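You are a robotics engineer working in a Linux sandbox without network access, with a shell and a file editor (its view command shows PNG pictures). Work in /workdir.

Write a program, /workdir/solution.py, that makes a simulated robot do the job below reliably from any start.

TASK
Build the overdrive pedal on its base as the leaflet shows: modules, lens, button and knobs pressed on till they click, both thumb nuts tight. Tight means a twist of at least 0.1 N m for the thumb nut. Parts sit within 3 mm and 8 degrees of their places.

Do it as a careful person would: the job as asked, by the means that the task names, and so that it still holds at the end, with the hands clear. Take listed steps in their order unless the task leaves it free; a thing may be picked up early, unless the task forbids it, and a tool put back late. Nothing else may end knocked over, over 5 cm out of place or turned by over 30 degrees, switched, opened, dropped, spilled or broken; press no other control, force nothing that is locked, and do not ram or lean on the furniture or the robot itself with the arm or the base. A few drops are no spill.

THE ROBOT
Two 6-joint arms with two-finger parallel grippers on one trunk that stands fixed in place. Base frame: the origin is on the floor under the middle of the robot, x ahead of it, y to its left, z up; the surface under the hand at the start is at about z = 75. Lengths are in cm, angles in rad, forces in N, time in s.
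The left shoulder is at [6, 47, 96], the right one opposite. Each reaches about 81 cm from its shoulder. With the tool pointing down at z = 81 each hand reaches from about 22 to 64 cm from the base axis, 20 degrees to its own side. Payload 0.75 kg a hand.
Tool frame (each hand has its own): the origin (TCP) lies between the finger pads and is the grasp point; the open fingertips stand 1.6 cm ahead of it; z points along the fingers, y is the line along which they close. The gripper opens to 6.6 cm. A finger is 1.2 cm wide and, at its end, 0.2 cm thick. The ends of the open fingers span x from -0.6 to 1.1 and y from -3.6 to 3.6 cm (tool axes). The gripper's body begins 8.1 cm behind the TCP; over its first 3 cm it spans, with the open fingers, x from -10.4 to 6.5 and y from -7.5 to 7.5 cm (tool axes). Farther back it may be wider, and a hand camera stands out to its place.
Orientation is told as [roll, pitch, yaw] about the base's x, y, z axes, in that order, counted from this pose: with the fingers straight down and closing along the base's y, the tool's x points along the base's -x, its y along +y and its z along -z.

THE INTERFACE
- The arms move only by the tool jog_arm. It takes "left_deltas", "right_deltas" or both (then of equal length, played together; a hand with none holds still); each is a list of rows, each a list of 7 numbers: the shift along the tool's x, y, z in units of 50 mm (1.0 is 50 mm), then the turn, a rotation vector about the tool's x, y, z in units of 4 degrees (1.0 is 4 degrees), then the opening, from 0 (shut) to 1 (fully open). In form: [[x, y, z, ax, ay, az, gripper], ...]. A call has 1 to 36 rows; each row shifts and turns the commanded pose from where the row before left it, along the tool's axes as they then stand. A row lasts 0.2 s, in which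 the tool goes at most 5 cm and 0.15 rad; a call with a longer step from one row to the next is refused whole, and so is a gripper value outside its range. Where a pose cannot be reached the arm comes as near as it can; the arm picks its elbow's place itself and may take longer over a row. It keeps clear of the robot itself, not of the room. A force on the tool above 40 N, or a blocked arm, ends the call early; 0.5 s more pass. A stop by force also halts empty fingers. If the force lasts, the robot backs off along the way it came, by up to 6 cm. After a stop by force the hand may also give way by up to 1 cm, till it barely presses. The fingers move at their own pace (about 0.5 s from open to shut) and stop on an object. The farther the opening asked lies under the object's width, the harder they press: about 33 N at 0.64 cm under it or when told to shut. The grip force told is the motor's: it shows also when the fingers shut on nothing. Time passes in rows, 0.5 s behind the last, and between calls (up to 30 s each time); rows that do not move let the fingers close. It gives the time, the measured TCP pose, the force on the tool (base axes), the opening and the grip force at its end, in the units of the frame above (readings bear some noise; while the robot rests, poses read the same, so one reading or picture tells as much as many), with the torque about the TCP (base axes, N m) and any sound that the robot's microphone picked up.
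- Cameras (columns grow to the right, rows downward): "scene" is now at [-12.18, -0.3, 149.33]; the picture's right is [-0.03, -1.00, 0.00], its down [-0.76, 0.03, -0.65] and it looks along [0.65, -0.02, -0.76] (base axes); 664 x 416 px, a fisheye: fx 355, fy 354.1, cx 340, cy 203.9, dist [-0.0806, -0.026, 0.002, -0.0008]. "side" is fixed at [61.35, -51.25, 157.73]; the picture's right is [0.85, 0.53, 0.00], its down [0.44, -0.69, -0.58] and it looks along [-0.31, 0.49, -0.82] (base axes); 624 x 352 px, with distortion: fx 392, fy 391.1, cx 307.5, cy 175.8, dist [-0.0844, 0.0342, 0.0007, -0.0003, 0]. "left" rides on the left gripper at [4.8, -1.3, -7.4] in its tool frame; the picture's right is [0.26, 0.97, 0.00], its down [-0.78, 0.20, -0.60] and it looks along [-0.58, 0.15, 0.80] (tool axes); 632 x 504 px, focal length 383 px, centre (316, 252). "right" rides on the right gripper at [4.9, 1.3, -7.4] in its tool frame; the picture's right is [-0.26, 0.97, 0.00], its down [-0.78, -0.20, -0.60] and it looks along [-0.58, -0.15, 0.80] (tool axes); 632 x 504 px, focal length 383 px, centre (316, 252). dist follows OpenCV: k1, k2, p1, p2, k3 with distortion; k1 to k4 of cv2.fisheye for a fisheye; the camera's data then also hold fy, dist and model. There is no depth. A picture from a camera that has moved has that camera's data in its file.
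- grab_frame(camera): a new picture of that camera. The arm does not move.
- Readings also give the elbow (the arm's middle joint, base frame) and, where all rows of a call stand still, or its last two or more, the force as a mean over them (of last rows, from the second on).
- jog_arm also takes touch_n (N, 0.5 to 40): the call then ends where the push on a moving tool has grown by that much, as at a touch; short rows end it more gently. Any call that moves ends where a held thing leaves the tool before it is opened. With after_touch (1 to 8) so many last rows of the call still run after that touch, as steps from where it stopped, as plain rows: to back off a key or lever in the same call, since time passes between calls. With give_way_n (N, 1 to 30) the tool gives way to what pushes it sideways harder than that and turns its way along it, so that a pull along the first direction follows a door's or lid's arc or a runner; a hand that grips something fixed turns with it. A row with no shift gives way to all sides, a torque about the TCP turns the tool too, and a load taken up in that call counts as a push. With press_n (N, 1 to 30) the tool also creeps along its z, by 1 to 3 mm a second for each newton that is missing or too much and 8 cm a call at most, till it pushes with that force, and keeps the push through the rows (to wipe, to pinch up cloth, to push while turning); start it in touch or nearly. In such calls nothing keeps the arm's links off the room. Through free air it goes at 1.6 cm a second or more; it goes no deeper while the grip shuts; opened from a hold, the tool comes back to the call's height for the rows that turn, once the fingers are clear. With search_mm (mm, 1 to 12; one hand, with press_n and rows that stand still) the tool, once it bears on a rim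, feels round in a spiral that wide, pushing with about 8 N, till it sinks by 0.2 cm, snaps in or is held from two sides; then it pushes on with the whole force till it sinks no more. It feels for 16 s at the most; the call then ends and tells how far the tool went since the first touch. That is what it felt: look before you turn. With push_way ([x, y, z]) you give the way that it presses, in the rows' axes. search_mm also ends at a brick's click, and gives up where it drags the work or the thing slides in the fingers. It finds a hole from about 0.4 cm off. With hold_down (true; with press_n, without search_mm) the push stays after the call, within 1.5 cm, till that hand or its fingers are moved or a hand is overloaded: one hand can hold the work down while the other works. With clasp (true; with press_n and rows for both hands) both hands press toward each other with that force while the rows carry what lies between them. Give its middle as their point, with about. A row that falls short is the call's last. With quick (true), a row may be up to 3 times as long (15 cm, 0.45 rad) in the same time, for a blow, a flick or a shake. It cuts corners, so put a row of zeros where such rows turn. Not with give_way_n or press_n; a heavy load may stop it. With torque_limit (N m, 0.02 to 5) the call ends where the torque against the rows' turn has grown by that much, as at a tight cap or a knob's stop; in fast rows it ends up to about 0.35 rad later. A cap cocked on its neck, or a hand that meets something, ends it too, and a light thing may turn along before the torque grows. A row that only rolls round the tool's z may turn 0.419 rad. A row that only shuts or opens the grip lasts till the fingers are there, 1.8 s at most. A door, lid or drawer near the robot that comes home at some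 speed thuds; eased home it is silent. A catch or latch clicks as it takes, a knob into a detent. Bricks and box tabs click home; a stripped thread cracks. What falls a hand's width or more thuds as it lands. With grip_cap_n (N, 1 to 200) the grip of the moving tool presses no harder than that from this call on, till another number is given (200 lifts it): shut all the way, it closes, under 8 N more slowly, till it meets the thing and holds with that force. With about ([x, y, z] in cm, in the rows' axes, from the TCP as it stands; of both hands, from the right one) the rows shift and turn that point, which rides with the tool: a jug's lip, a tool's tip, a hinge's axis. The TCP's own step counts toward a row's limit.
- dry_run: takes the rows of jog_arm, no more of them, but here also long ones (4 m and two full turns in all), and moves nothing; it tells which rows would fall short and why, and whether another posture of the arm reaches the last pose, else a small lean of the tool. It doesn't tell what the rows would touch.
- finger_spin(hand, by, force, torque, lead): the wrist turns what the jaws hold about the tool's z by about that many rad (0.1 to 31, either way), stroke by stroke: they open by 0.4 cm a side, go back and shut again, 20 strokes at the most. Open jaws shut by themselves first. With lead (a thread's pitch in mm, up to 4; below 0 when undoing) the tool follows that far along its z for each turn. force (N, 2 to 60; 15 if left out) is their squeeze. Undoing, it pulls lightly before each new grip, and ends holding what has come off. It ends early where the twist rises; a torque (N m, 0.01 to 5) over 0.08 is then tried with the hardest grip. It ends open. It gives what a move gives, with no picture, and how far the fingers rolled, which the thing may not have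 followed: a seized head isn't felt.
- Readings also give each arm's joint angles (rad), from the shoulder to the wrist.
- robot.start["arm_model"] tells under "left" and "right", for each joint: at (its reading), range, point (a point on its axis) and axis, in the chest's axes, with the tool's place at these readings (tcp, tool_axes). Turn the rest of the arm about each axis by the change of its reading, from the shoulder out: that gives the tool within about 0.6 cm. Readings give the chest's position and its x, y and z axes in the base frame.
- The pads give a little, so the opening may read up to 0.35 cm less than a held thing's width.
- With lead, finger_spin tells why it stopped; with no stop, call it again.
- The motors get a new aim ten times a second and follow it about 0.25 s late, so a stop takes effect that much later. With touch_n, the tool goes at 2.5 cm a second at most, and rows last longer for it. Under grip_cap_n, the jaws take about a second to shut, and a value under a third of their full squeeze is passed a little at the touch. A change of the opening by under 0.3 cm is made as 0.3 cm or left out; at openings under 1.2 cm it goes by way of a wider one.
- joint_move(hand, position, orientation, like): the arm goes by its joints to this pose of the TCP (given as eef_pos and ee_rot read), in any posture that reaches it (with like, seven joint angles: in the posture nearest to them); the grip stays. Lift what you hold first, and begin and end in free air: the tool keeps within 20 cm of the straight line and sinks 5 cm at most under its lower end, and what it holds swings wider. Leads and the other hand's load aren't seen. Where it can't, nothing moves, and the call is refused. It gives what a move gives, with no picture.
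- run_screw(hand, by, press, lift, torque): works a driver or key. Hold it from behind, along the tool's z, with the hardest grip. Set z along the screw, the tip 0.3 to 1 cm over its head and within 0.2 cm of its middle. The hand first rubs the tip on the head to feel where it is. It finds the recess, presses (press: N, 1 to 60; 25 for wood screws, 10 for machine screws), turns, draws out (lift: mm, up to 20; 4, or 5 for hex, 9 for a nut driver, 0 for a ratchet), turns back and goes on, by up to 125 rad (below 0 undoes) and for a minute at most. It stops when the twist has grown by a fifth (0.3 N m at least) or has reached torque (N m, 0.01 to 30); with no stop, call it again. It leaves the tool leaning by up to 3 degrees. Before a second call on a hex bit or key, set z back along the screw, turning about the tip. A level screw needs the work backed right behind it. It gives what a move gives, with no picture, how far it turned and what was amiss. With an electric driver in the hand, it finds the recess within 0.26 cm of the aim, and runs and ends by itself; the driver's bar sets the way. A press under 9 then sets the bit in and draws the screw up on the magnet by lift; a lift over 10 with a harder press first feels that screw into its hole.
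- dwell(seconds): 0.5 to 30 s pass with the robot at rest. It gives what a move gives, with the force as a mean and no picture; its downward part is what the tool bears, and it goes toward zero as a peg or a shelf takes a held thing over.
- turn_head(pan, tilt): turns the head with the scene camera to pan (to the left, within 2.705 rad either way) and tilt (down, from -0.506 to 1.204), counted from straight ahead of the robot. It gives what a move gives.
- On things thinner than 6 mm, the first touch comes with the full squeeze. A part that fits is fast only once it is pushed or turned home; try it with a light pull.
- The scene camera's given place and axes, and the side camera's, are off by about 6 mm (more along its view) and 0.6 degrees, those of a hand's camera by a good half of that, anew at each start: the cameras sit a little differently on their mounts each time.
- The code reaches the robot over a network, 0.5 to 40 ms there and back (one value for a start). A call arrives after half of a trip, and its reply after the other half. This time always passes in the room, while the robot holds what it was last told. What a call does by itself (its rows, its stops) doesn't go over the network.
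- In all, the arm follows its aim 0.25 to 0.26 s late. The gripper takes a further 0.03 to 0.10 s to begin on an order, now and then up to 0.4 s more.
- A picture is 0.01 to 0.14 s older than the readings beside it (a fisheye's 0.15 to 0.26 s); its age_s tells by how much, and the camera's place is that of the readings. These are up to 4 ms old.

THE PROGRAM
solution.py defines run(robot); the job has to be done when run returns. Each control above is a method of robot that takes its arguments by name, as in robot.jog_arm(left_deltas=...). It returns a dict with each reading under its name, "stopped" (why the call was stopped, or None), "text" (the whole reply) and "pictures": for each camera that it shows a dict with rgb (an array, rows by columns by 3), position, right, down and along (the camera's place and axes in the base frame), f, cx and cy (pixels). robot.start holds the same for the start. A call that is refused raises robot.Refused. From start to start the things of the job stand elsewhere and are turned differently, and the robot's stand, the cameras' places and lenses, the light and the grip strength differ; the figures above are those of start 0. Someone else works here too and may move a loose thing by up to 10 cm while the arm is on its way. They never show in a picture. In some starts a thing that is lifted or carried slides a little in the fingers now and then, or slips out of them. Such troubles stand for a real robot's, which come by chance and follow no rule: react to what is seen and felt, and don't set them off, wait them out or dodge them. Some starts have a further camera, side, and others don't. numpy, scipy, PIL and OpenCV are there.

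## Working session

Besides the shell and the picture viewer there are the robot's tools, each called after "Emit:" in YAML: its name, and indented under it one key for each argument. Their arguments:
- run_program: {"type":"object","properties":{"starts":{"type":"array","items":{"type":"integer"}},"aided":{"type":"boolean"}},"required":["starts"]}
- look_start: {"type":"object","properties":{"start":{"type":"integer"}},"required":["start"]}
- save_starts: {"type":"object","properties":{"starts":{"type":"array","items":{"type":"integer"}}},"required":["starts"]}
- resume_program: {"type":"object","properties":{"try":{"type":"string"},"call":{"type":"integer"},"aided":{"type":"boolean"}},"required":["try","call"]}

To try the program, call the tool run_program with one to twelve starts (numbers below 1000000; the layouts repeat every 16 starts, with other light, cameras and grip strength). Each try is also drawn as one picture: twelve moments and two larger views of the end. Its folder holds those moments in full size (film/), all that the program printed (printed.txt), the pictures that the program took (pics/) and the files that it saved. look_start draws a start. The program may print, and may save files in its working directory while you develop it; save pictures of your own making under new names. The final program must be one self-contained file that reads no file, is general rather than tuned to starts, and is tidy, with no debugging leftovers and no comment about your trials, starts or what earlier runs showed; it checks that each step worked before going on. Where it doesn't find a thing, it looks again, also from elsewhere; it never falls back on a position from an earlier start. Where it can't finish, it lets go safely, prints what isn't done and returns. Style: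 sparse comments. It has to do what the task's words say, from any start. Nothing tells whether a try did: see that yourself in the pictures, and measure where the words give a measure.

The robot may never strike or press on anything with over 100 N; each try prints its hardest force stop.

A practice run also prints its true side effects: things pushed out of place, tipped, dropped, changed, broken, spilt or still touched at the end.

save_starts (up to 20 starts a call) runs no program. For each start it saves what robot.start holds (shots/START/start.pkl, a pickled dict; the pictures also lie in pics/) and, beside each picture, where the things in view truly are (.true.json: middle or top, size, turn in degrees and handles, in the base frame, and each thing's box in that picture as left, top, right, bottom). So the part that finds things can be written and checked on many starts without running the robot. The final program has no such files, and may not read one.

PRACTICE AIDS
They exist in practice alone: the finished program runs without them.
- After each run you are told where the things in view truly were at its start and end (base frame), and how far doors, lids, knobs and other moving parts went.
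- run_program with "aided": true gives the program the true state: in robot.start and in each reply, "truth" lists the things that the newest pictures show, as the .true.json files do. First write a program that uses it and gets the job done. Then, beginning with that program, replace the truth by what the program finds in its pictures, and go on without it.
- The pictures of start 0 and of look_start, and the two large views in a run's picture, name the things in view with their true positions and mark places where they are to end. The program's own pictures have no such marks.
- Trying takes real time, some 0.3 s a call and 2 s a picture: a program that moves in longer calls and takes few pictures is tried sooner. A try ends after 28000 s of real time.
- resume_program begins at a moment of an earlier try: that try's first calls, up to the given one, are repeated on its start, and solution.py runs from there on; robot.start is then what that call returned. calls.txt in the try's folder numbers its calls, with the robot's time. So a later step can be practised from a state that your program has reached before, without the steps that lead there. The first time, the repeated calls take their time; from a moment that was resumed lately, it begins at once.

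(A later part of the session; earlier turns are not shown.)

```bash
cd /workdir; cat dev/src/a_geom.py dev/src/b_parts.py
```

```text
"""Builds the overdrive pedal. Lengths are in cm, angles in rad; poses are 4x4 matrices in the robot's base frame."""
import itertools

import cv2
import numpy as np
from scipy.spatial import ConvexHull

DEG = np.pi / 180
X, Y, Z = np.eye(3)
inv = np.linalg.inv
norm = np.linalg.norm
PAINTS = ["metal", "black", "white", "cream", "chrome", "wood", "brass", "yellow", "orange", "red", "green", "blue", "navy"]


# ---------------------------------------------------------------- geometry

def unit(v):
    return v / (norm(v, axis=-1, keepdims=True) + 1e-12)


def wrap(angle, period=2 * np.pi):
    return (angle + period / 2) % period - period / 2


def shift(*p):
    T = np.eye(4)
    T[:3, 3] = p
    return T


def turn(v):
    T = np.eye(4)
    T[:3, :3] = cv2.Rodrigues(np.asarray(v, float))[0]
    return T


def twist(x):
    T = turn(x[3:])
    T[:3, 3] = x[:3]
    return T


def untwist(T):
    v = np.array([T[2, 1] - T[1, 2], T[0, 2] - T[2, 0], T[1, 0] - T[0, 1]]) / 2
    sin, cos = norm(v), (T[0, 0] + T[1, 1] + T[2, 2] - 1) / 2
    if sin < 1e-4 and cos < 0:
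        return np.r_[T[:3, 3], cv2.Rodrigues(T[:3, :3].copy())[0].ravel()]
    return np.r_[T[:3, 3], v * (np.arctan2(sin, cos) / sin if sin > 1e-9 else 1)]


def nudge(T, x):
    """Shifts a pose and turns it about its own origin, both along the outer axes."""
    out = turn(x[3:]) @ T
    out[:3, 3] = T[:3, 3] + x[:3]
    return out


def gap(A, B):
    """The nudge that takes A to B."""
    return np.r_[B[:3, 3] - A[:3, 3], untwist(B @ inv(A))[3:]]


def apply(T, points):
    return points @ T[:3, :3].T + T[:3, 3]


def axes_pose(position, axes):
    u, _, v = np.linalg.svd(np.array(axes, float).T)
    T = shift(*position)
    T[:3, :3] = u @ v
    return T


def lean(T):
    return np.arccos(np.clip(T[2, 2], -1, 1))


def heading(T):
    return np.arctan2(T[1, 0], T[0, 0])


def slope(function, x, step=1e-5):
    y = function(x)
    return y, np.stack([(function(x + step * e) - y) / step for e in np.eye(len(x))], -1)


class Shape:
    """A union of convex solids, with points along the edges that a camera can see."""

    def __init__(self, paint, step=0.12):
        self.step, self.paint = step, PAINTS.index(paint)
        self.corners, self.faces, self.paints, self.tubes, self.rows = [], [], [], [], []
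        self.packed = None

    def painted(self, paint):
        self.paint = PAINTS.index(paint)
        return self

    def _solid(self, corners):
        hull = ConvexHull(corners)
        _, first = np.unique(hull.equations.round(4) + 0.0, axis=0, return_index=True)
        self.corners.append(corners)
        self.faces.append(hull.equations[first])
        self.paints.append(self.paint)
        return hull

    def _edge(self, points, along, n1, n2, bevel, weight):
        row = np.zeros((len(points), 15))
        row[:, :3], row[:, 3:6], row[:, 6:9], row[:, 9:12] = points, along, n1, n2
        row[:, 12:] = bevel, weight, self.paint
        self.rows.append(row)

    def _spaced(self, length):
        n = int(length / self.step + 0.637)
        return (np.arange(n)[:, None] + 0.5) / max(n, 1)

    def block(self, corners, bevel=0.0, weight=1.0):
        corners = np.array(corners, float)
        hull = self._solid(corners)
        for i, near in enumerate(hull.neighbors):
            for j in near[near > i]:
                n1, n2 = hull.equations[i, :3], hull.equations[j, :3]
                if n1 @ n2 < 0.995:
                    a, b = corners[np.intersect1d(hull.simplices[i], hull.simplices[j])]
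                    self._edge(a + self._spaced(norm(b - a)) * (b - a), unit(b - a), n1, n2, bevel, weight)
        return self

    def box(self, xs, ys, zs, bevel=0.0, weight=1.0):
        return self.block(list(itertools.product(xs, ys, zs)), bevel, weight)

    def _circle(self, radius):
        a = np.arange(max(12, int(2 * np.pi * radius / min(self.step, 0.15) / 4 + 0.637) * 4))
        a = (a + 0.5) * 2 * np.pi / len(a)
        return np.c_[np.cos(a), np.sin(a), 0 * a], np.c_[-np.sin(a), np.cos(a), 0 * a]

    def lathe(self, x, y, profile, bevel=0.0, weight=1.0):
        """A convex solid of revolution; the profile lists (radius, z) from the bottom up."""
        a = np.arange(12) * np.pi / 6
        self._solid(np.array([[x + r * np.cos(b), y + r * np.sin(b), z] for r, z in profile for b in a]))
        normals = [(0, -1)] + [unit(np.array([z1 - z0, r0 - r1]))
                               for (r0, z0), (r1, z1) in zip(profile, profile[1:])] + [(0, 1)]
        for (r, z), below, above in zip(profile, normals, normals[1:]):
            out, along = self._circle(r)
            self._edge(out * r + (x, y, z), along, out * below[0] + Z * below[1], out * above[0] + Z * above[1],
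                       bevel, weight)
        for (r0, z0), (r1, z1) in zip(profile, profile[1:]):
            self.tubes.append((x, y, r0, z0, r1, z1, weight, self.paint))
        return self

    def hole(self, x, y, z, radius, up=1):
        out, along = self._circle(radius)
        self._edge(out * radius + (x, y, z), along, Z * up, Z * up, 0, 1)
        return self

    def print(self, z, outline, weight=1.0):
        points = np.array([(x, y, z) for x, y in outline])
            self._edge(a + self._spaced(norm(b - a)) * (b - a), unit(b - a), Z, Z, 0, weight)
        return self

    def pack(self):
        if self.packed is None:
            self.packed = np.vstack(self.rows)
            self.points = np.vstack([self.packed[:, :3]] + [
                [(x, y, z0)] + self._spaced(z1 - z0) * (0, 0, z1 - z0) + r * min(r0, r1)
                for x, y, r0, z0, r1, z1, _, _ in self.tubes for r in (X, Y, -X, -Y)])
            self.low = np.array([c.min(0) for c in self.corners])
            self.high = np.array([c.max(0) for c in self.corners])
            self.middle = (self.low.min(0) + self.high.max(0)) / 2
            self.radius = max(norm(c - self.middle, axis=1).max() for c in self.corners)
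        return self

    def outline(self, eye):
        """Edge points, their directions, outward directions (zero for creases), weights and paints, as seen from eye."""
        E = self.pack().packed
        P, along, n1, n2, bevel = E[:, :3], E[:, 3:6], E[:, 6:9], E[:, 9:12], E[:, 12:13]
        ray = unit(eye - P)
        f1, f2 = (n1 * ray).sum(1), (n2 * ray).sum(1)
        rim = (f1 > 0.08) != (f2 > 0.08)
        middle = unit(n1 + n2)
        across = unit(np.cross(along, ray))
        across *= np.sign((across * middle).sum(1))[:, None]
        out = np.where(rim[:, None], across, middle)
        P = P + bevel * (out - (n1 + n2) / (1 + (n1 * n2).sum(1))[:, None])
        sharp = np.where((n1 * n2).sum(1) > 0.999, 1, np.where(bevel[:, 0] > 0.015, 0.15, 0.4))
        weight = E[:, 13] * (np.maximum(f1, f2) > 0.08) * np.where(rim, 1, sharp)
        parts = [(P, along, out * rim[:, None], weight, E[:, 14])]
        for x, y, r0, z0, r1, z1, w, paint in self.tubes:
            t = self._spaced(z1 - z0)
            away = eye - (x, y, z0)
            cos = (r0 + (r1 - r0) / (z1 - z0) * away[2]) / (np.hypot(*away[:2]) + 1e-9)
            for side in (-1, 1):
                a = np.arctan2(away[1], away[0]) + side * np.arccos(np.clip(cos, -1, 1))
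                radial = np.array([np.cos(a), np.sin(a), 0])
                line = radial * (r1 - r0) + Z * (z1 - z0)
                parts.append((radial * r0 + (x, y, z0) + t * line, 0 * t + unit(line), 0 * t + radial,
                              0 * t[:, 0] + w * (abs(cos) < 0.97), 0 * t[:, 0] + paint))
        return [np.concatenate(p) for p in zip(*parts)]

    def hides(self, eye, points, grow=0.0, spare=0.1):
        """Which points lie behind this shape, as seen from eye."""
        self.pack()
        hidden = np.zeros(len(points), bool)
        length = norm(points - eye, axis=1)
        ray = (points - eye) / length[:, None]
        for faces, low, high in zip(self.faces, self.low, self.high):
            centre = (low + high) / 2 - eye
            near = np.flatnonzero(centre @ centre - (ray @ centre) ** 2 < (norm(high - low) / 2 + grow) ** 2)
            if len(near):
                rate = ray[near] @ faces[:, :3].T + 1e-12
                t = (grow - faces[:, 3] - faces[:, :3] @ eye) / rate
                enter = np.where(rate < 0, t, 0).max(1)
                leave = np.where(rate > 0, t, np.inf).min(1)
                hidden[near] |= np.maximum(enter, 0) + 0.02 < np.minimum(leave, length[near] - spare)
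        return hidden

    def distance(self, points, limit=2.0):
        """A lower bound of the least distance from the points to this shape; below zero inside."""
        self.pack()
        points = points[((points > self.low.min(0) - limit) & (points < self.high.max(0) + limit)).all(1)]
        for faces, low, high in zip(self.faces, self.low, self.high):
            if not len(points):
                break
            outside = norm(np.maximum(np.maximum(low - points, points - high), 0), axis=1)
            near = outside < max(limit, 1e-6)
            if near.any():
                d = (points[near] @ faces[:, :3].T + faces[:, 3]).max(1)
                limit = min(limit, np.where(d > 0, np.maximum(d, outside[near]), d).min())
        return limit


# ---------------------------------------------------------------- the kit, as the leaflet shows it
# The pedal's frame: origin on the middle of the base plate's top, x toward the foot switch.

MAT = -0.43
TABLE = MAT - 0.9
POSTS, POST_TOP = (-9.5, 9.5), 5.36
POTS = (-6.4, -3.0, 0.4)
SOCKETS = {"red": -4.7, "yellow": -1.3, "blue": 3.2}
SWITCH, LAMP = 6.4, 3.2


def both(a, b):
    return [(a, b), (-b, -a)]


def base_shape():
    s = Shape("metal", 0.25).box((-11, 11), (-2.9, 2.9), (MAT, 0), 0.1, 0.4)
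    for x in POSTS:
        s.lathe(x, 0, [(0.245, 0), (0.245, POST_TOP - 0.1), (0.165, POST_TOP)], weight=1.5)
    s.painted("blue").box((5.41, 7.41), (-1, 1), (0, 0.01), weight=1.5).painted("wood")
    for end, arm in zip(both(11.05, 11.86), both(8.51, 11.05)):
        s.box(end, (-3.76, 3.76), (MAT + 0.04, -0.11), 0.02)
        for ys in both(2.95, 3.76):
            s.box(arm, ys, (MAT + 0.04, -0.11), 0.02)
    s.painted("black")
    for end, arm in zip(both(2.5, 2.8), both(1.22, 2.5)):
        s.box(end, (-1.68, 1.68), (0, 0.53), 0.03)
        for ys in both(1.39, 1.68):
            s.box(arm, ys, (0, 0.53), 0.03)
    return s


def board_shape():
    s = Shape("green", 0.2).box((-10.3, 10.3), (-2.28, 2.28), (0, 0.16), 0.02)
    for x in POSTS:
        s.hole(x, 0, 0.16, 0.28).hole(x, 0, 0, 0.28, -1)
    s.painted("metal")
    for x in POTS:
        s.lathe(x, 0, [(0.8, 0.16), (0.8, 0.94)], 0.04, 0.6).lathe(x, 0, [(0.28, 0.94), (0.28, 3.29), (0.21, 3.37)])
    s.lathe(SWITCH, 0, [(0.57, 1.52), (0.57, 2.99)], 0.05).lathe(SWITCH, 0, [(0.43, 2.99), (0.43, 3.68), (0.36, 3.76)])
    s.painted("blue").box((SWITCH - 0.9, SWITCH + 0.9), (-0.9, 0.9), (0.16, 1.52), 0.04)
    for paint, x in SOCKETS.items():
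        s.painted(paint)
        for xs, ys in zip(both(0.64, 0.84), both(1.05, 1.25)):
            s.box(np.add(xs, x), (-1.25, 1.25), (0.16, 0.48), 0.02).box((x - 0.64, x + 0.64), ys, (0.16, 0.48), 0.02)
    return s


def cover_shape():
    s = Shape("orange", 0.2).box((-11, 11), (-2.9, 2.9), (0, 3.9), 0.02)
    for x, r in [(x, 0.29) for x in POSTS] + [(x, 0.37) for x in POTS] + [(SWITCH, 0.65)]:
        s.hole(x, 0, 3.9, r)
    return s.painted("white").lathe(LAMP, 0, [(0.22, 3.9), (0.22, 4.45)], 0.03)


def spacer_shape(paint, h):
    return Shape(paint).lathe(0, 0, [(0.605, -h / 2), (0.605, h / 2)], 0.03).hole(0, 0, h / 2, 0.28).hole(0, 0, -h / 2, 0.28, -1)


def battery_shape():
    s = Shape("navy").box((-2.4, 2.1), (-1.3, 1.3), (-0.85, 0.85), 0.12).painted("metal")
    s.print(0.85, [(-0.14, 0.58), (0.12, 0.58), (0.4, -0.28), (0.69, 0.58), (0.95, 0.58), (0.53, -0.6), (0.27, -0.6), (-0.14, 0.58)], 2)
    s.print(0.85, [(-1.45, -0.42), (-1.07, -0.62), (-0.75, -0.45), (-0.63, 0), (-0.73, 0.45), (-1.08, 0.61), (-1.42, 0.48),
                   (-1.52, 0.2), (-1.42, -0.1)], 2)
    return s.box((2.1, 2.4), (0.3, 0.95), (-0.32, 0.32), 0.2, 0.3).box((2.1, 2.4), (-0.95, -0.3), (-0.32, 0.32), 0.2, 0.3)


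def finger_shape(side):
    """The tapering end of a finger; its origin is on the tool's z, moved out by half the opening."""
    s = Shape("black", 0.15).block([(x, side * y, z) for xs, ys, z in
                                    [((-0.14, 0.86), (0, 0.16), 1.62), ((-1.38, 1.6), (0.324, 1.727), -2.03)]
                                    for x in xs for y in ys])
    s.rows = [row for row in s.rows if len(row) and row[:, 2].max() > -1.9]
    return s


def palm_shape(side):
    cube = np.array(list(itertools.product((-1, 1), repeat=3)))
    s = Shape("black", 0.7).box((-3.4, 2.8), (-7.5, 7.5), (-10.7, -8.1)).box((-3.6, 3.2), (-3.2, 3.2), (-21, -10.7))
    s.block(apply(shift(-8.75, 0, -11.5) @ turn(Y * 25 * DEG), cube * (2.2, 2.3, 1.3)))
    s.box((-7, -3.4), (-2, 2), (-14, -11))
    return s.block(apply(shift(5.3, -1.3 * side, -8.05) @ turn(-Y * 36 * DEG), cube * (1.0, 1.15, 0.95)))


BASE = base_shape()
RAILS = Shape("wood").box((-7.4, -6.6), (-2.8, 2.8), (-1, 0), 0.03).box((6.6, 7.4), (-2.8, 2.8), (-1, 0), 0.03)
FINGERS = {side: finger_shape(side) for side in (1, -1)}
KNUCKLES = {side: Shape("black", 0.5).block([(x, side * y, z) for xs, ys, z in [
    ((-1.38, 1.6), (0.32, 1.73), -2.03), ((-2.3, 2.86), (0.55, 3.0), -4.53), ((-2.9, 3.1), (0.62, 3.0), -5.93),
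    ((-3.2, 2.1), (0.8, 3.0), -8.1)] for x in xs for y in ys]) for side in (1, -1)}
PALMS = {side: palm_shape(side) for side in (1, -1)}
PEG = Shape("wood").lathe(0, 0, [(0.25, -0.3), (0.25, 0.3)], 0.03)
SHAPES = {
    "board": board_shape(),
    "cover": cover_shape(),
    "battery": battery_shape(),
    "long spacer": spacer_shape("black", 1.87),
    "short spacer": spacer_shape("white", 1.56),
    "nut": Shape("brass").lathe(0, 0, [(0.62, -0.625), (0.62, -0.3)], weight=0.5)
    .lathe(0, 0, [(0.835, -0.3), (0.835, 0.6)], 0.03).hole(0, 0, 0.6, 0.26).hole(0, 0, -0.625, 0.26, -1),
    "lens": Shape("green").lathe(0, 0, [(0.6, -0.54), (0.6, 0.29), (0.41, 0.54)]).hole(0, 0, -0.54, 0.24, -1),
    "button": Shape("chrome").lathe(0, 0, [(1.15, -0.6), (1.15, 0.4), (1.0, 0.6)]).hole(0, 0, -0.6, 0.45, -1),
    "knob": Shape("cream").lathe(0, 0, [(1.11, -0.87), (1.11, -0.71)], 0.05)
    .lathe(0, 0, [(0.84, -0.71), (0.84, 0.7), (0.73, 0.85)]).hole(0, 0, -0.87, 0.3, -1),
    **{paint + " module": Shape(paint).box((-0.6, 0.6), (-1, 1), (-0.7, 0.7), 0.08) for paint in SOCKETS},
}


class Kind:
    """A sort of part: the turns that leave it the same, the ways it can lie, and where the fingers may take it."""

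    def __init__(self, name, count, grips, rim=0.22, spins=1, flips=False):
        self.name, self.count, self.shape, self.round = name, count, SHAPES[name].pack(), spins > 2
        self.grips, self.rim, self.flips = grips, rim, flips
        self.paint, self.size = PAINTS[self.shape.paints[0]], self.shape.high.max(0) - self.shape.low.min(0)
        self.big, self.foot = self.size[0] > 10, self.shape.low[:, 2].min()
        self.same = [turn(Z * 2 * np.pi * i / spins) @ turn(X * np.pi * flip) for flip in range(1 + flips) for i in range(spins)]
        self.rests = []
        for R in [np.eye(4)] + [turn(v * np.pi / 2) for v in (Y, X, 2 * X, -X, -Y) if not self.big]:
            if all(norm(R[2, :3] - (other @ S)[2, :3]) > 0.1 for other, _ in self.rests for S in self.same):
                period = 2 * np.pi / sum((R @ S @ inv(R))[2, 2] > 0.99 for S in self.same)
                self.rests.append((shift(0, 0, -apply(R, np.vstack(self.shape.corners))[:, 2].min()) @ R, period))


def grips(width, z=0.0, x=0.0, ways=1, frame=np.eye(4), cost=0.0):
    """Frames whose origin the fingers aim at and whose y they close along, with the part's width there."""
    return [(shift(x, 0, z) @ frame @ turn(Z * 2 * np.pi * i / ways), width, cost) for i in range(ways)]


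ACROSS, ON_END = turn(Z * np.pi / 2), turn(X * np.pi / 2)
KINDS = {kind.name: kind for kind in [
    Kind("cover", 1, sum((grips(5.8, 2.6, x, 2, cost=abs(x) / 2) for x in (0, -2, 2)), [])),
    Kind("board", 1, grips(0.56, 2.0, POTS[2], 24), rim=1.15),
    Kind("battery", 1, grips(2.6, 0.2, -0.15, 2) + grips(1.7, 0, -0.15, 2, ON_END, 2), rim=0.5),
    Kind("knob", 3, grips(1.68, 0.1), rim=0.4, spins=24),
    Kind("button", 1, grips(2.3), spins=24),
    Kind("nut", 2, grips(1.67, 0.15), rim=0.3, spins=24),
    Kind("lens", 1, grips(1.2), spins=24),
    *(Kind(paint + " module", 1, grips(2.0) + grips(1.2, frame=ACROSS, cost=1) + grips(1.4, frame=ON_END, cost=1), 0.5, 2, True)
      for paint in SOCKETS),
    Kind("long spacer", 2, grips(1.2), spins=24, flips=True),
    Kind("short spacer", 2, grips(1.2), spins=24, flips=True)]}
for shape in (BASE, RAILS, PEG, *FINGERS.values(), *KNUCKLES.values(), *PALMS.values()):
    shape.pack()
```

```bash
cd /workdir; cat dev/src/c_vision.py dev/src/d_arm.py
```

```text
# ---------------------------------------------------------------- fitting shapes to pictures

def sample(image, uv):
    uv = uv.astype(np.float32)
    return cv2.remap(image, uv[..., 0], uv[..., 1], cv2.INTER_LINEAR, borderMode=cv2.BORDER_REPLICATE)


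def ramp(x, low, high):
    return np.clip((x - low) / (high - low), 0, 1)


def tints(rgb):
    logs = np.log(rgb + 6)
    return logs[..., 0] - logs[..., 1], logs[..., 2] - logs[..., 1]


def mat_tint(rgb):
    """The tint of the grey-green mat in a picture, or None; it serves as the white balance."""
    small = cv2.resize(rgb, None, fx=0.25, fy=0.25, interpolation=cv2.INTER_AREA).astype(np.float32)
    a, b = tints(small[small[..., 1] > 45])
    green = (a < -0.03) & (a > -0.35) & (b < 0.1) & (b > -0.4) & (a + b < -0.13)
    if green.sum() < 800:
        return None
    a, b = a[green], b[green]
    near = abs(a - np.median(a)) < 0.03
    return np.array([np.median(a[near]), np.median(b[near])]) if near.sum() > 500 else None


# hue, its leeway, and the saturation from which a colour counts
HUES = {"wood": (-60, 22, 0.17), "brass": (-74, 17, 0.4), "yellow": (-82, 17, 0.35), "orange": (-42, 20, 0.4),
        "red": (-7, 17, 0.45), "green": (-142, 25, 0.35), "blue": (112, 30, 0.35)}
RING = {"white": 0.4, "black": 0.7}


class View:
    """A picture with its camera's pose, and the shapes (in the camera's frame) that may hide things in it."""

    def __init__(self, rgb, f, centre, pose, screens, balance):
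        self.rgb, self.f, self.centre, self.pose, self.screens, self.balance = rgb, f, centre, pose, screens, balance
        self.size = np.array(rgb.shape[1::-1])
        self.maps, self.whole, self.light, self.doubt = {}, self, None, 0.15

    def cut(self, low, high, shrink=1):
        """A part of the picture, or a smaller copy, as a view of its own."""
        low = np.clip(low, 0, self.size - 16).astype(int)
        high = np.clip(high, low + 16, self.size).astype(int)
        rgb = cv2.resize(self.rgb[low[1]:high[1], low[0]:high[0]], None, fx=1 / shrink, fy=1 / shrink, interpolation=cv2.INTER_AREA)
        part = View(rgb, self.f / shrink, (self.centre - low + 0.5) / shrink - 0.5, self.pose, self.screens, self.balance)
        part.whole, part.doubt = self.whole, self.doubt
        return part

    def around(self, point, radius):
        p = apply(inv(self.pose), point)
        reach = 1.3 * radius * self.f / max(p[2] - radius / 2, 2) + 12
        return self.cut(self.pixel(p) - reach, self.pixel(p) + reach)

    def brightness(self):
        """How bright the mat is in the whole picture."""
        if self.light is None:
            small = self.cut((0, 0), self.size, 4)
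            (a, b), bright = np.array(tints(small.map("smooth"))) - self.balance[:, None, None], small.rgb.max(2)
            mat = (abs(a) < 0.04) & (abs(b) < 0.1) & (bright > 35) & (small.map("clear") > 0)
            self.light = np.median(bright[mat]) if mat.sum() > 200 else 90
        return self.light

    def map(self, name):
        if name not in self.maps:
            self.maps[name] = np.float32(self._make(name))
        return self.maps[name]

    def _make(self, name):
        if name == "smooth":
            return cv2.GaussianBlur(self.rgb.astype(np.float32), (0, 0), 0.6)
        smooth = self.map("smooth")
        if name == "clear":
            clear = np.ones(self.size[::-1], np.uint8)
            for shape, T, grow in self.screens:
                for corners in shape.corners:
                    self.fill(clear, apply(T, corners + grow * unit(corners - corners.mean(0))), 0)
            return clear
        if name == "edges":
            soft = cv2.GaussianBlur(smooth, (0, 0), 0.7)
            scale = (2.5 + 0.04 * soft.mean(2))[..., None] * 8
            gx, gy = cv2.Sobel(soft, -1, 1, 0) / scale, cv2.Sobel(soft, -1, 0, 1) / scale
            xx, xy, yy = (gx * gx).sum(2), (gx * gy).sum(2), (gy * gy).sum(2)
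            field = np.dstack([xx - yy, 2 * xy]) / (xx + yy + np.sqrt(xx + yy) + 0.3)[..., None]
            return field * self.map("clear")[..., None]
        if name == "knots":
            edges, blur = self.map("edges"), self.f / 55
            return 6 * (cv2.GaussianBlur(norm(edges, axis=2), (0, 0), blur) - norm(cv2.GaussianBlur(edges, (0, 0), blur), axis=2))
        if name == "tone":
            a, b = tints(cv2.GaussianBlur(smooth, (0, 0), 0.7))
            return np.stack([a - self.balance[0] - 0.15, b - self.balance[1] - 0.05, smooth.max(2) / self.whole.brightness()])
        a, b, bright = self.map("tone")
        colour, hue = np.hypot(a, b), np.arctan2(b, a) / DEG
        if name in HUES:
            centre, leeway, least = HUES[name]
            return ramp(colour, 0.6 * least, 1.4 * least) * ramp(abs(wrap(hue - centre, 360)), 1.5 * leeway, 0.7 * leeway)
        grey = ramp(a, -0.11, -0.04) * ramp(a, 0.22, 0.12)
        if name == "mat":
            return ramp(abs(a + 0.14), 0.1, 0.05) * ramp(abs(b + 0.1), 0.26, 0.16)
        if name == "black":
            return ramp(bright, 0.7, 0.4) * ramp(colour, 0.45, 0.25) * np.maximum(grey, ramp(bright, 0.2, 0.1))
        if name == "navy":
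            return ramp(bright, 1.1, 0.7) * ramp(b - 0.4 * a, 0.04, 0.14) * ramp(colour, 0.8, 0.55)
        if name == "cream":
            return grey * ramp(b, -0.03, -0.1) * ramp(b, -0.65, -0.45) * ramp(bright, 0.25, 0.5)
        return grey * ramp(b, -0.34, -0.18) * ramp(b, 0.3, 0.2) * ramp(bright, 0.4, 0.7)

    def pixel(self, points):
        return points[..., :2] / np.maximum(points[..., 2:], 0.5) * self.f + self.centre

    def fill(self, image, corners, value, origin=0):
        """Draws the convex solid with these corners (camera frame)."""
        ahead = corners[:, 2] > 0.6
        if ahead.any() and not ahead.all():
            a, b = corners[ahead][:, None], corners[~ahead][None]
            cuts = a + (b - a) * (a[..., 2:] - 0.6) / (a[..., 2:] - b[..., 2:])
            corners = np.vstack([corners[ahead], cuts.reshape(-1, 3)])
        if ahead.any():
            hull = cv2.convexHull(((self.pixel(corners) - origin) * 16).astype(np.int32))
            cv2.fillConvexPoly(image, hull, value, shift=4)

    def on_plane(self, uv, z):
        ray = self.pose[:3, :3] @ np.r_[(uv - self.centre) / self.f, 1]
        return self.pose[:3, 3] + ray * (z - self.pose[2, 3]) / min(ray[2], -0.02)

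    def shows(self, points, others=(), border=5):
        """Which points (camera frame) are inside the picture and not hidden."""
        uv = self.pixel(points)
        seen = (points[:, 2] > 2) & ((uv > border) & (uv < self.size - 1 - border)).all(1)
        for shape, T, grow in self.screens + list(others):
            if seen.any():
                back = inv(T)
                seen[seen] = ~shape.hides(back[:3, 3], apply(back, points[seen]), grow)
        return seen

    def window(self, name, low, size):
        image = self.map(name)
        out = np.zeros((size[1], size[0]) + image.shape[2:], np.float32)
        a, b = np.clip(low, 0, self.size), np.clip(low + size, 0, self.size)
        if (b > a).all():
            out[a[1] - low[1]:b[1] - low[1], a[0] - low[0]:b[0] - low[0]] = image[a[1]:b[1], a[0]:b[0]]
        return out

    def match(self, shape, pose, radius):
        """How well a shape's edges and colours match the picture, for shifts of up to radius pixels."""
        T = inv(self.pose) @ pose
        trace, nothing = Trace(self, shape, T, bare=True), np.zeros((2 * radius + 1,) * 2, np.float32)
        if len(trace.uv) < 8 or apply(T, shape.middle)[2] < 3:
            return nothing
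        low = np.maximum(trace.uv.min(0).astype(int) - 5, -radius)
        size = np.minimum(trace.uv.max(0).astype(int) + 6, self.size + radius) - low
        if (size < 4).any():
            return nothing
        at = np.round(trace.uv - low).astype(int)
        inside = ((at >= 0) & (at < size)).all(1)
        nx, ny = trace.normal.T
        stencil = np.zeros((size[1], size[0], 2), np.float32)
        np.add.at(stencil, (at[inside, 1], at[inside, 0]),
                  (np.c_[nx * nx - ny * ny, 2 * nx * ny] * trace.weight[:, None] / trace.weight.sum())[inside])
        frame = low - radius, size + 2 * radius
        score = cv2.matchTemplate(self.window("edges", *frame), stencil, cv2.TM_CCORR)
        labels = np.full(size[::-1], 255, np.uint8)
        for corners, paint in zip(shape.corners, shape.paints):
            self.fill(labels, apply(T, corners), paint, low)
        paints, clear = np.bincount(labels.ravel(), minlength=256)[:255], self.window("clear", *frame)
        for paint in np.flatnonzero(paints):
            body = np.uint8(labels == paint)
            ring = np.float32(cv2.dilate(body, np.ones((9, 9))) - cv2.dilate(body, np.ones((3, 3))))
            stencil = np.float32(body / body.sum() - RING.get(PAINTS[paint], 1) * ring / (ring.sum() + 1))
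            score += (cv2.matchTemplate(self.window(PAINTS[paint], *frame) * clear, stencil, cv2.TM_CCORR)
                      * 0.6 * np.sqrt(paints[paint]) / np.sqrt(paints).sum())
        return score

    def scan(self, shape, pose, radius):
        """The best match when the shape slides at its height, and its pose there."""
        _, best, _, spot = cv2.minMaxLoc(self.match(shape, pose, radius))
        centre = apply(pose, shape.middle)
        return best, shift(*self.on_plane(self.pixel(apply(inv(self.pose), centre)) + spot - radius, centre[2]) - centre) @ pose

    def blobs(self, name, least):
        """Centres and areas of the patches of a colour."""
        mask = cv2.morphologyEx(np.uint8(self.map(name) * self.map("clear") > 0.5), cv2.MORPH_OPEN, np.ones((2, 2)))
        _, _, stats, centres = cv2.connectedComponentsWithStats(mask)
        return [(c, area) for c, area in zip(centres[1:], stats[1:, 4]) if area >= least]


def slide(views, shape, pose, reach):
    """Slides a shape at its height, by up to reach, to where it matches all the views best."""
    steps = np.arange(-reach, reach + 0.01, 0.06)
    moves, total = np.stack(np.meshgrid(steps, steps, [0]), -1)[:, :, 0], 0
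    for view in views:
        uv = view.pixel(apply(inv(view.pose), apply(pose, shape.middle) + moves))
        uv -= uv[len(steps) // 2, len(steps) // 2]
        radius = int(min(abs(uv).max(), 80)) + 1
        total += sample(cv2.dilate(view.match(shape, pose, radius), np.ones((3, 3))), uv + radius)
    return total.max() / len(views), shift(*moves.reshape(-1, 3)[total.argmax()]) @ pose


class Trace:
    """The visible edge points of a shape in one view, and the picture's edges near them."""

    def __init__(self, view, shape, T, others=(), bare=False):
        self.view, self.shape = view, shape
        P, along, out, weight, paint = shape.outline(inv(T)[:3, 3])
        index = np.flatnonzero(weight > 0)
        index = index[~shape.hides(inv(T)[:3, 3], P[index]) & (apply(T, P[index])[:, 2] > 2)]
        whole = weight[index].sum()
        self.index = index = index if bare else index[view.shows(apply(T, P[index]), others)]
        self.share = weight[index].sum() / (whole + 1e-9)
        self.points, self.paint = P[index], paint[index].astype(int)
        self.uv = view.pixel(apply(T, self.points))
        run = (view.pixel(apply(T, self.points + 0.01 * along[index])) - self.uv) * 100
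        self.along = unit(run)
        self.normal = self.along[:, ::-1] * (1, -1)
        outward = ((view.pixel(apply(T, self.points + 0.01 * out[index])) - self.uv) * self.normal).sum(1)
        self.normal[outward < 0] *= -1
        self.rim = abs(outward) > 1e-9
        self.weight = weight[index] * np.minimum(1, norm(run, axis=1) * min(shape.step, 0.15) / 3)

    def search(self, reach, keep=5):
        """Finds the strongest colour steps across each edge point, within reach pixels."""
        s = np.arange(-reach - 1, reach + 1.1, 0.5)
        line = self.uv[:, None] + s[:, None] * self.normal[:, None]
        if not len(line):
            self.offset = self.strength = np.zeros((0, keep))
            return self
        colour = sum(sample(self.view.map("smooth"), line + k * self.along[:, None]) for k in (-1, 0, 1)) / 3
        step = norm(colour[:, 2:] - colour[:, :-2], axis=2)
        level = colour[:, 1:-1].mean(2)
        a, b, c = step[:, :-2], step[:, 1:-1], step[:, 2:]
        contrast = b / (2.5 + 0.05 * level[:, 1:-1])
        strength = np.where((b > a) & (b >= c), contrast ** 2 / (1 + contrast ** 2) * (1 + 0.25 * np.log1p(contrast)), 0)
        for paint in np.unique(self.paint[self.rim]):
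            if PAINTS[paint] not in ("metal", "chrome", "white"):
                rows = self.rim & (self.paint == paint)
                like = np.pad(sample(self.view.map(PAINTS[paint]), line[rows]), ((0, 0), (3, 3)), "edge")
                strength[rows] *= np.clip(0.7 + 0.6 * (like[:, :-10] - like[:, 10:]), 0.2, 1.15)
        offset = s[2:-2] + 0.25 * (a - c) / np.minimum(a - 2 * b + c, -1e-6) * (strength > 0)
        best = np.argsort(-strength * np.exp(-0.5 * (offset / reach) ** 2), axis=1)[:, :keep]
        self.offset, self.strength = np.take_along_axis(offset, best, 1), np.take_along_axis(strength, best, 1)
        return self

    def pull(self, T, width):
        """The misfit in pixels, its slope for a twist of the shape, and how far each point is trusted."""
        Q = apply(T, self.points)
        at = ((self.view.pixel(Q) - self.uv) * self.normal).sum(1)
        miss = self.offset - at[:, None]
        belief = self.strength ** 2 / (1 + (miss / width) ** 2) ** 2
        best = belief.argmax(1)[:, None]
        miss = np.take_along_axis(miss, best, 1)[:, 0]
        trust = np.take_along_axis(np.minimum(self.strength, 1), best, 1)[:, 0] / (1 + (miss / width) ** 2) ** 2
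        g = np.c_[self.normal, -(self.normal * Q[:, :2]).sum(1) / Q[:, 2]] * self.view.f / Q[:, 2:] @ T[:3, :3]
        return miss, np.c_[g, np.cross(self.points, g)], trust

    def support(self, T):
        """The share of the visible edges that the picture bears out."""
        return (self.pull(T, 1.5)[2] * self.weight).sum() / (self.weight.sum() + 3)


class Fit:
    """Moves shapes until their edges lie on those of the pictures.

    terms lists (view, shape); place(x) gives each shape's pose in its camera's frame; x has the prior spread sigma.
    """

    def __init__(self, terms, place, sigma, reach=(6, 3), x=None, hiding=lambda view: []):
        sigma = np.asarray(sigma, float)
        x = np.zeros(len(sigma)) if x is None else x
        for width in reach:
            poses = place(x)
            self.traces = [Trace(view, shape, T, hiding(view) + [(s, U, 0) for (v, s), U in zip(terms, poses) if v is view and U is not T])
                           .search(width) for (view, shape), T in zip(terms, poses)]
            backs = [inv(T) for T in poses]
            chain = slope(lambda y: np.array([untwist(B @ T) for B, T in zip(backs, place(y))]), x)[1]
            for soft in np.geomspace(max(width * 0.6, 1), max(width * 0.2, 0.8), 6):
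                self.info, push = np.zeros((len(x), len(x))), -x / sigma ** 2
                for trace, T, C in zip(self.traces, place(x), chain):
                    miss, J, trust = trace.pull(T, soft)
                    weighted = J.T * (trace.weight * trust / (0.4 + 0.35 * soft) ** 2)
                    self.info += C.T @ weighted @ J @ C
                    push += C.T @ weighted @ miss
                self.cov = inv(self.info + np.diag(sigma ** -2.0))
                x = x + self.cov @ push
        self.x, self.poses = x, place(x)
        self.support = [trace.support(T) for trace, T in zip(self.traces, self.poses)]
        self.seen = [trace.weight.sum() for trace in self.traces]


# ---------------------------------------------------------------- the arms

class Trouble(Exception):
    """A step did not go as planned."""


def hand_pose(yaw, pitch=0.0):
    """Fingers down, the camera looking toward yaw; pitch swings the fingers that way."""
    return turn(Z * yaw) @ turn(Y * (np.pi - pitch))


class Arm:
    JOINTS = [0, 1, 3, 4, 5, 6]
    FRICTION = np.array([6, 14.5, 9.5, 4, 3, 6]) * 1e-3      # how far a joint trails its aim
    SAG = np.array([0, -4.5, -1.5, 0, 0, 0]) * 1e-3
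    PLAY = np.array([1, 1, 1, 1.5, 2, 7]) * 1e-3
    WOBBLE = np.array([1, 1, 1.5, 1.5, 2, 3]) * 1e-3         # what the calibration cannot foresee
    # errors: joint offsets, bending under weight, play in the gears, the shoulder's and the flange's pose
    USUAL = np.r_[np.zeros(6), 0, -0.008, -0.017, 0, -0.008, 0, -PLAY * (0.8, 0.5, 0.5, 0.5, 0.8, 0.9), np.zeros(12)]
    SPREAD = np.r_[0.02, 0.025, 0.03, 0.045, 0.045, 0.06, 1e-4, 0.008, 0.01, 0.012, 0.012, 0.01, PLAY * 0.5,
                   0.15, 0.15, 0.15, 0.006, 0.006, 0.002, 0.15, 0.1, 0.2, 0.005, 0.005, 0.005]

    def __init__(self, robot, name):
        self.robot, self.name, self.side = robot, name, 1 if name == "left" else -1
        model, start = robot.start["arm_model"][name], robot.start
        chest = axes_pose(start["chest position"], start["chest axes"])
        self.at, self.range = (np.array(model[key])[self.JOINTS] for key in ("at", "range"))
        self.pivots = apply(chest, np.array(model["point"])[self.JOINTS])
        self.axes = unit(np.array(model["axis"])[self.JOINTS] @ chest[:3, :3].T)
        self.flange = chest @ axes_pose(model["tcp"], model["tool_axes"])
        self.shoulder = self.pivots[1]
        self.upper, self.fore, self.reach = norm(np.diff(np.vstack([self.pivots[[1, 2, 4]], self.flange[:3, 3]]), axis=0), axis=1)
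        self.zero = 0
        self.zero = self.at - self.rough_joints(self.flange)
        self.errors, self.slack, self.trim = self.USUAL.copy(), np.zeros(6), np.eye(4)
        self.q, self.opening, self.held, self.hold = self.at, 6.6, None, None
        self.read(start)
        self.lag = self.SAG.copy()
        self.aim = self.q + self.lag
        picture = start["pictures"][name]
        self.mount = inv(self.chain(self.q)[0]) @ axes_pose(picture["position"], [picture[k] for k in ("right", "down", "along")])
        self.balance = np.array([-0.12, -0.13])

    def chain(self, q):
        """The tool's pose as the motors tell it, and each joint's axis and a point on it."""
        T, axes, pivots = np.eye(4), np.empty((6, 3)), np.empty((6, 3))
        for i, (axis, pivot, angle) in enumerate(zip(self.axes, self.pivots, q - self.at)):
            axes[i], pivots[i] = T[:3, :3] @ axis, T[:3, :3] @ pivot + T[:3, 3]
            step = turn(axis * angle)
            step[:3, 3] = pivot - step[:3, :3] @ pivot
            T = T @ step
        return T @ self.flange, axes, pivots

    def tool(self, q=None, slack=None, errors=None):
        """Where the tool truly is."""
        q, slack = (self.q if q is None else q), (self.slack if slack is None else slack)
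        e = self.errors if errors is None else errors
        T, axes, pivots = self.chain(q)
        arm = apply(T, np.array([-1.5, 0, -10])) - pivots
        lever = (axes[:, 0] * arm[:, 1] - axes[:, 1] * arm[:, 0]) / 30
        T = self.chain(q + e[:6] + e[6:12] * lever + e[12:18] * slack)[0]
        T = shift(*self.shoulder) @ twist(e[18:24]) @ shift(*-self.shoulder) @ T @ twist(e[24:])
        return self.trim @ T if errors is None else T

    def stretch(self, T):
        return norm(T[:3, 3] - self.reach * T[:3, 2] - self.shoulder)

    def rough_joints(self, T):
        wrist = T[:3, 3] - self.reach * T[:3, 2] - self.shoulder
        d, a, b = np.clip(norm(wrist), 5, self.upper + self.fore - 0.01), self.upper, self.fore
        waist = np.arctan2(wrist[1], wrist[0])
        shoulder = np.arccos(wrist[2] / norm(wrist)) - np.arccos((a * a + d * d - b * b) / (2 * a * d))
        elbow = np.pi - np.arccos((a * a + b * b - d * d) / (2 * a * b))
        M = (turn(Z * waist) @ turn(Y * (shoulder + elbow))).T @ T
        roll, spin = np.arctan2(M[1, 2], M[0, 2]), np.arctan2(M[2, 1], -M[2, 0])
        return np.array([-self.side * waist, shoulder, elbow, -self.side * roll, lean(M), -self.side * spin]) + self.zero

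    def reaches(self, T, stretch=58.8, spare=0.1):
        q = self.rough_joints(T) - self.errors[:6]
        return (24 < self.stretch(T) < stretch and q[4] > 0.3 and abs(q[3]) < 1.7
                and (q > self.range[:, 0] + spare).all() and (q < self.range[:, 1] - spare).all())

    def refine(self, T, q, pose_of):
        for _ in range(8):
            here, axes, pivots = self.chain(q)
            miss = gap(pose_of(q), T)
            J = np.vstack([np.cross(axes, here[:3, 3] - pivots).T, axes.T * 20])
            q = q + np.linalg.solve(J.T @ J + 1e-3 * np.eye(6), J.T @ (miss * (1, 1, 1, 20, 20, 20)))
            if norm(miss) < 1e-3:
                break
        return q

    def joints(self, T, slack=None):
        return self.refine(T, self.rough_joints(T) - self.errors[:6], lambda q: self.tool(q, slack))

    def read(self, reply):
        roll, pitch, yaw = reply[self.name + "_ee_rot"]
        T = shift(*reply[self.name + "_eef_pos"]) @ turn(Z * yaw) @ turn(Y * pitch) @ turn(X * roll) @ turn(Y * np.pi)
        q = np.array(reply[self.name + "_joint angles"])[self.JOINTS]
        self.q = (q + self.refine(T, q, lambda q: self.chain(q)[0])) / 2
        self.reply, self.width = reply, reply[self.name + "_grip_width"]
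        self.force = np.array(reply[self.name + "_wrist_force"])
        if self.held:
            self.held.pose = self.tool() @ self.hold

    def send(self, aims, **options):
        """Plays one row for each aim; tells whether the arm was stopped on the way."""
        poses = [self.chain(q)[0] for q in [self.aim] + list(aims)]
        rows = [[*map(float, untwist(inv(A) @ B) / np.repeat((5, 4 * DEG), 3)), float(np.clip(self.opening / 6.6, 0, 1))]
                for A, B in zip(poses, poses[1:])]
        for i in range(0, len(rows), 36):
            self.read(self.robot.jog_arm(**{self.name + "_deltas": rows[i:i + 36]}, **options))
            self.aim = aims[min(i + 36, len(aims)) - 1]
            if self.reply["stopped"] or "fell short" in self.reply["text"] or abs(self.aim - self.q).max() > 0.25:
                self.aim, self.lag = self.q.copy(), self.SAG.copy()
                return True
        return False

    def follow(self, path, pace=3.5, **options):
        """Goes through these joint angles, with the aim ahead by what friction takes, and eases out at the end."""
        knots, steps = [self.q] + list(path), []
        for a, b in zip(knots, knots[1:]):
            poses = [self.chain(a + (b - a) * t)[0] for t in np.linspace(0, 1, 7)]
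            moves = np.array([gap(A, B) for A, B in zip(poses, poses[1:])])
            n = int(6 * max(norm(moves[:, :3], axis=1).max() / pace, norm(moves[:, 3:], axis=1).max() / 0.11)) + 1
            steps += [a + (b - a) * (i + 1) / n for i in range(n)]
        if len(steps) > 1:
            steps[-1:] = [steps[-2] + (steps[-1] - steps[-2]) * t for t in (0.6, 0.9, 1)]
        start, before, aims, slack = self.q, self.q, [], self.slack
        side = np.clip((self.aim - self.q - self.lag) / self.FRICTION, -1, 1)
        for q in steps:
            side = np.clip(side + (q - before) / 4e-4, -1, 1)
            slack = np.clip(slack + (q - before) / self.PLAY, -1, 1)
            aims.append(q + self.lag + side * self.FRICTION)
            before = q
        stopped = self.send(aims, **options)
        self.slack = slack if len(steps) > 3 else np.clip(self.slack + (self.q - start) / self.PLAY, -1, 1)
        if not stopped and not options:
            moved = (self.q - start) * side > 1e-3
            self.lag = self.lag + np.where(moved, 0.7, 0.35 * (abs(side) == 1)) * (steps[-1] - self.q)
        return stopped

    def line(self, T, pace=3.5, **options):
        here = self.tool()
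        way = gap(here, T)
        n = int(max(norm(way[:3]) / 1.5, norm(way[3:]) / 0.1)) + 1
        return self.follow([self.joints(nudge(here, way * (i + 1) / n)) for i in range(n)], pace, **options)

    def settle(self, T, close=0.05, tries=6):
        """Creeps up on a pose till the readings agree with it."""
        for _ in range(tries):
            miss = gap(self.tool(), T)
            if norm(miss[:3] * (1, 1, 0.5)) < close and norm(miss[3:]) < close * 0.25:
                break
            goal = self.joints(T)
            self.follow([self.joints(T, np.clip(self.slack + (goal - self.q) / self.PLAY, -1, 1))])

    def grip(self, opening, **options):
        self.opening = opening
        self.send([self.aim], **options)

    def pieces(self, T, width):
        """The gripper's shapes and their poses."""
        return [(PALMS[self.side], T)] + [(shapes[s], T @ shift(0, s * width / 2, 0))
                                          for s in (1, -1) for shapes in (FINGERS, KNUCKLES)]

    def bones(self, q):
        pivots = self.chain(q)[2]
        return np.vstack([np.linspace(pivots[1], pivots[2], 7), np.linspace(pivots[2], pivots[4], 9)])


class Calibration:
    """Finds both arms' errors and the pedal's pose from sightings of the pedal."""

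    def __init__(self, arms, pedal):
        self.arms, self.guess, self.sightings = arms, pedal, []
        self.usual = np.r_[Arm.USUAL, Arm.USUAL, np.zeros(4)]
        self.spread = np.r_[Arm.SPREAD, Arm.SPREAD, 3, 3, 0.3, 0.1]
        self.x, self.cov = self.usual.copy(), np.diag(self.spread ** 2)

    def pedal(self, x=None):
        x = (self.x if x is None else x)[-4:]
        return nudge(self.guess, np.r_[x[:3], 0, 0, x[3]])

    def share(self, arm):
        return np.r_[np.arange(30) + 30 * self.arms.index(arm), 60:64]

    def expect(self, arm, q, slack, x):
        return inv(arm.tool(q, slack, x[:30]) @ arm.mount) @ self.pedal(x)

    def linear(self, arm, q, slack):
        x = self.x[self.share(arm)]
        back = inv(self.expect(arm, q, slack, x))
        J = np.zeros((6, len(self.x)))
        J[:, self.share(arm)] = slope(lambda y: untwist(back @ self.expect(arm, q, slack, y)), x)[1]
        wobble = J[:, self.share(arm)[:6]] * Arm.WOBBLE
        return J, wobble @ wobble.T + np.diag([0.03, 0.03, 0.03, 1e-3, 1e-3, 1e-3]) ** 2

    def doubt(self, arm):
        """The covariance of the pedal's pose as this arm's camera will see it now."""
        J, noise = self.linear(arm, arm.q, arm.slack)
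        return J @ self.cov @ J.T + noise

    def add(self, arm, seen, info):
        error = inv(info / 6 + np.diag(np.repeat((5, 0.3), 3) ** -2.0))
        self.sightings.append([arm, arm.q, arm.slack, seen, error, None])
        for _ in range(3 if len(self.sightings) < 20 else 1):
            H, push = np.diag(self.spread ** -2.0), (self.usual - self.x) / self.spread ** 2
            for sighting in self.sightings:
                arm, q, slack, seen, error, linear = sighting
                if linear is None or len(self.sightings) in (2, 5, 9, 14, 19):
                    sighting[5] = linear = self.linear(arm, q, slack)
                miss = untwist(inv(self.expect(arm, q, slack, self.x[self.share(arm)])) @ seen)
                weight = inv(linear[1] + error)
                if sighting is not self.sightings[-1] or _ or len(self.sightings) >= 20:
                    weight = weight / max(1, miss @ weight @ miss / 15)
                H += linear[0].T @ weight @ linear[0]
                push += linear[0].T @ weight @ miss
            self.cov = inv(H)
            self.x = self.x + self.cov @ push
        for arm in self.arms:
            arm.errors = self.x[self.share(arm)[:30]]
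```

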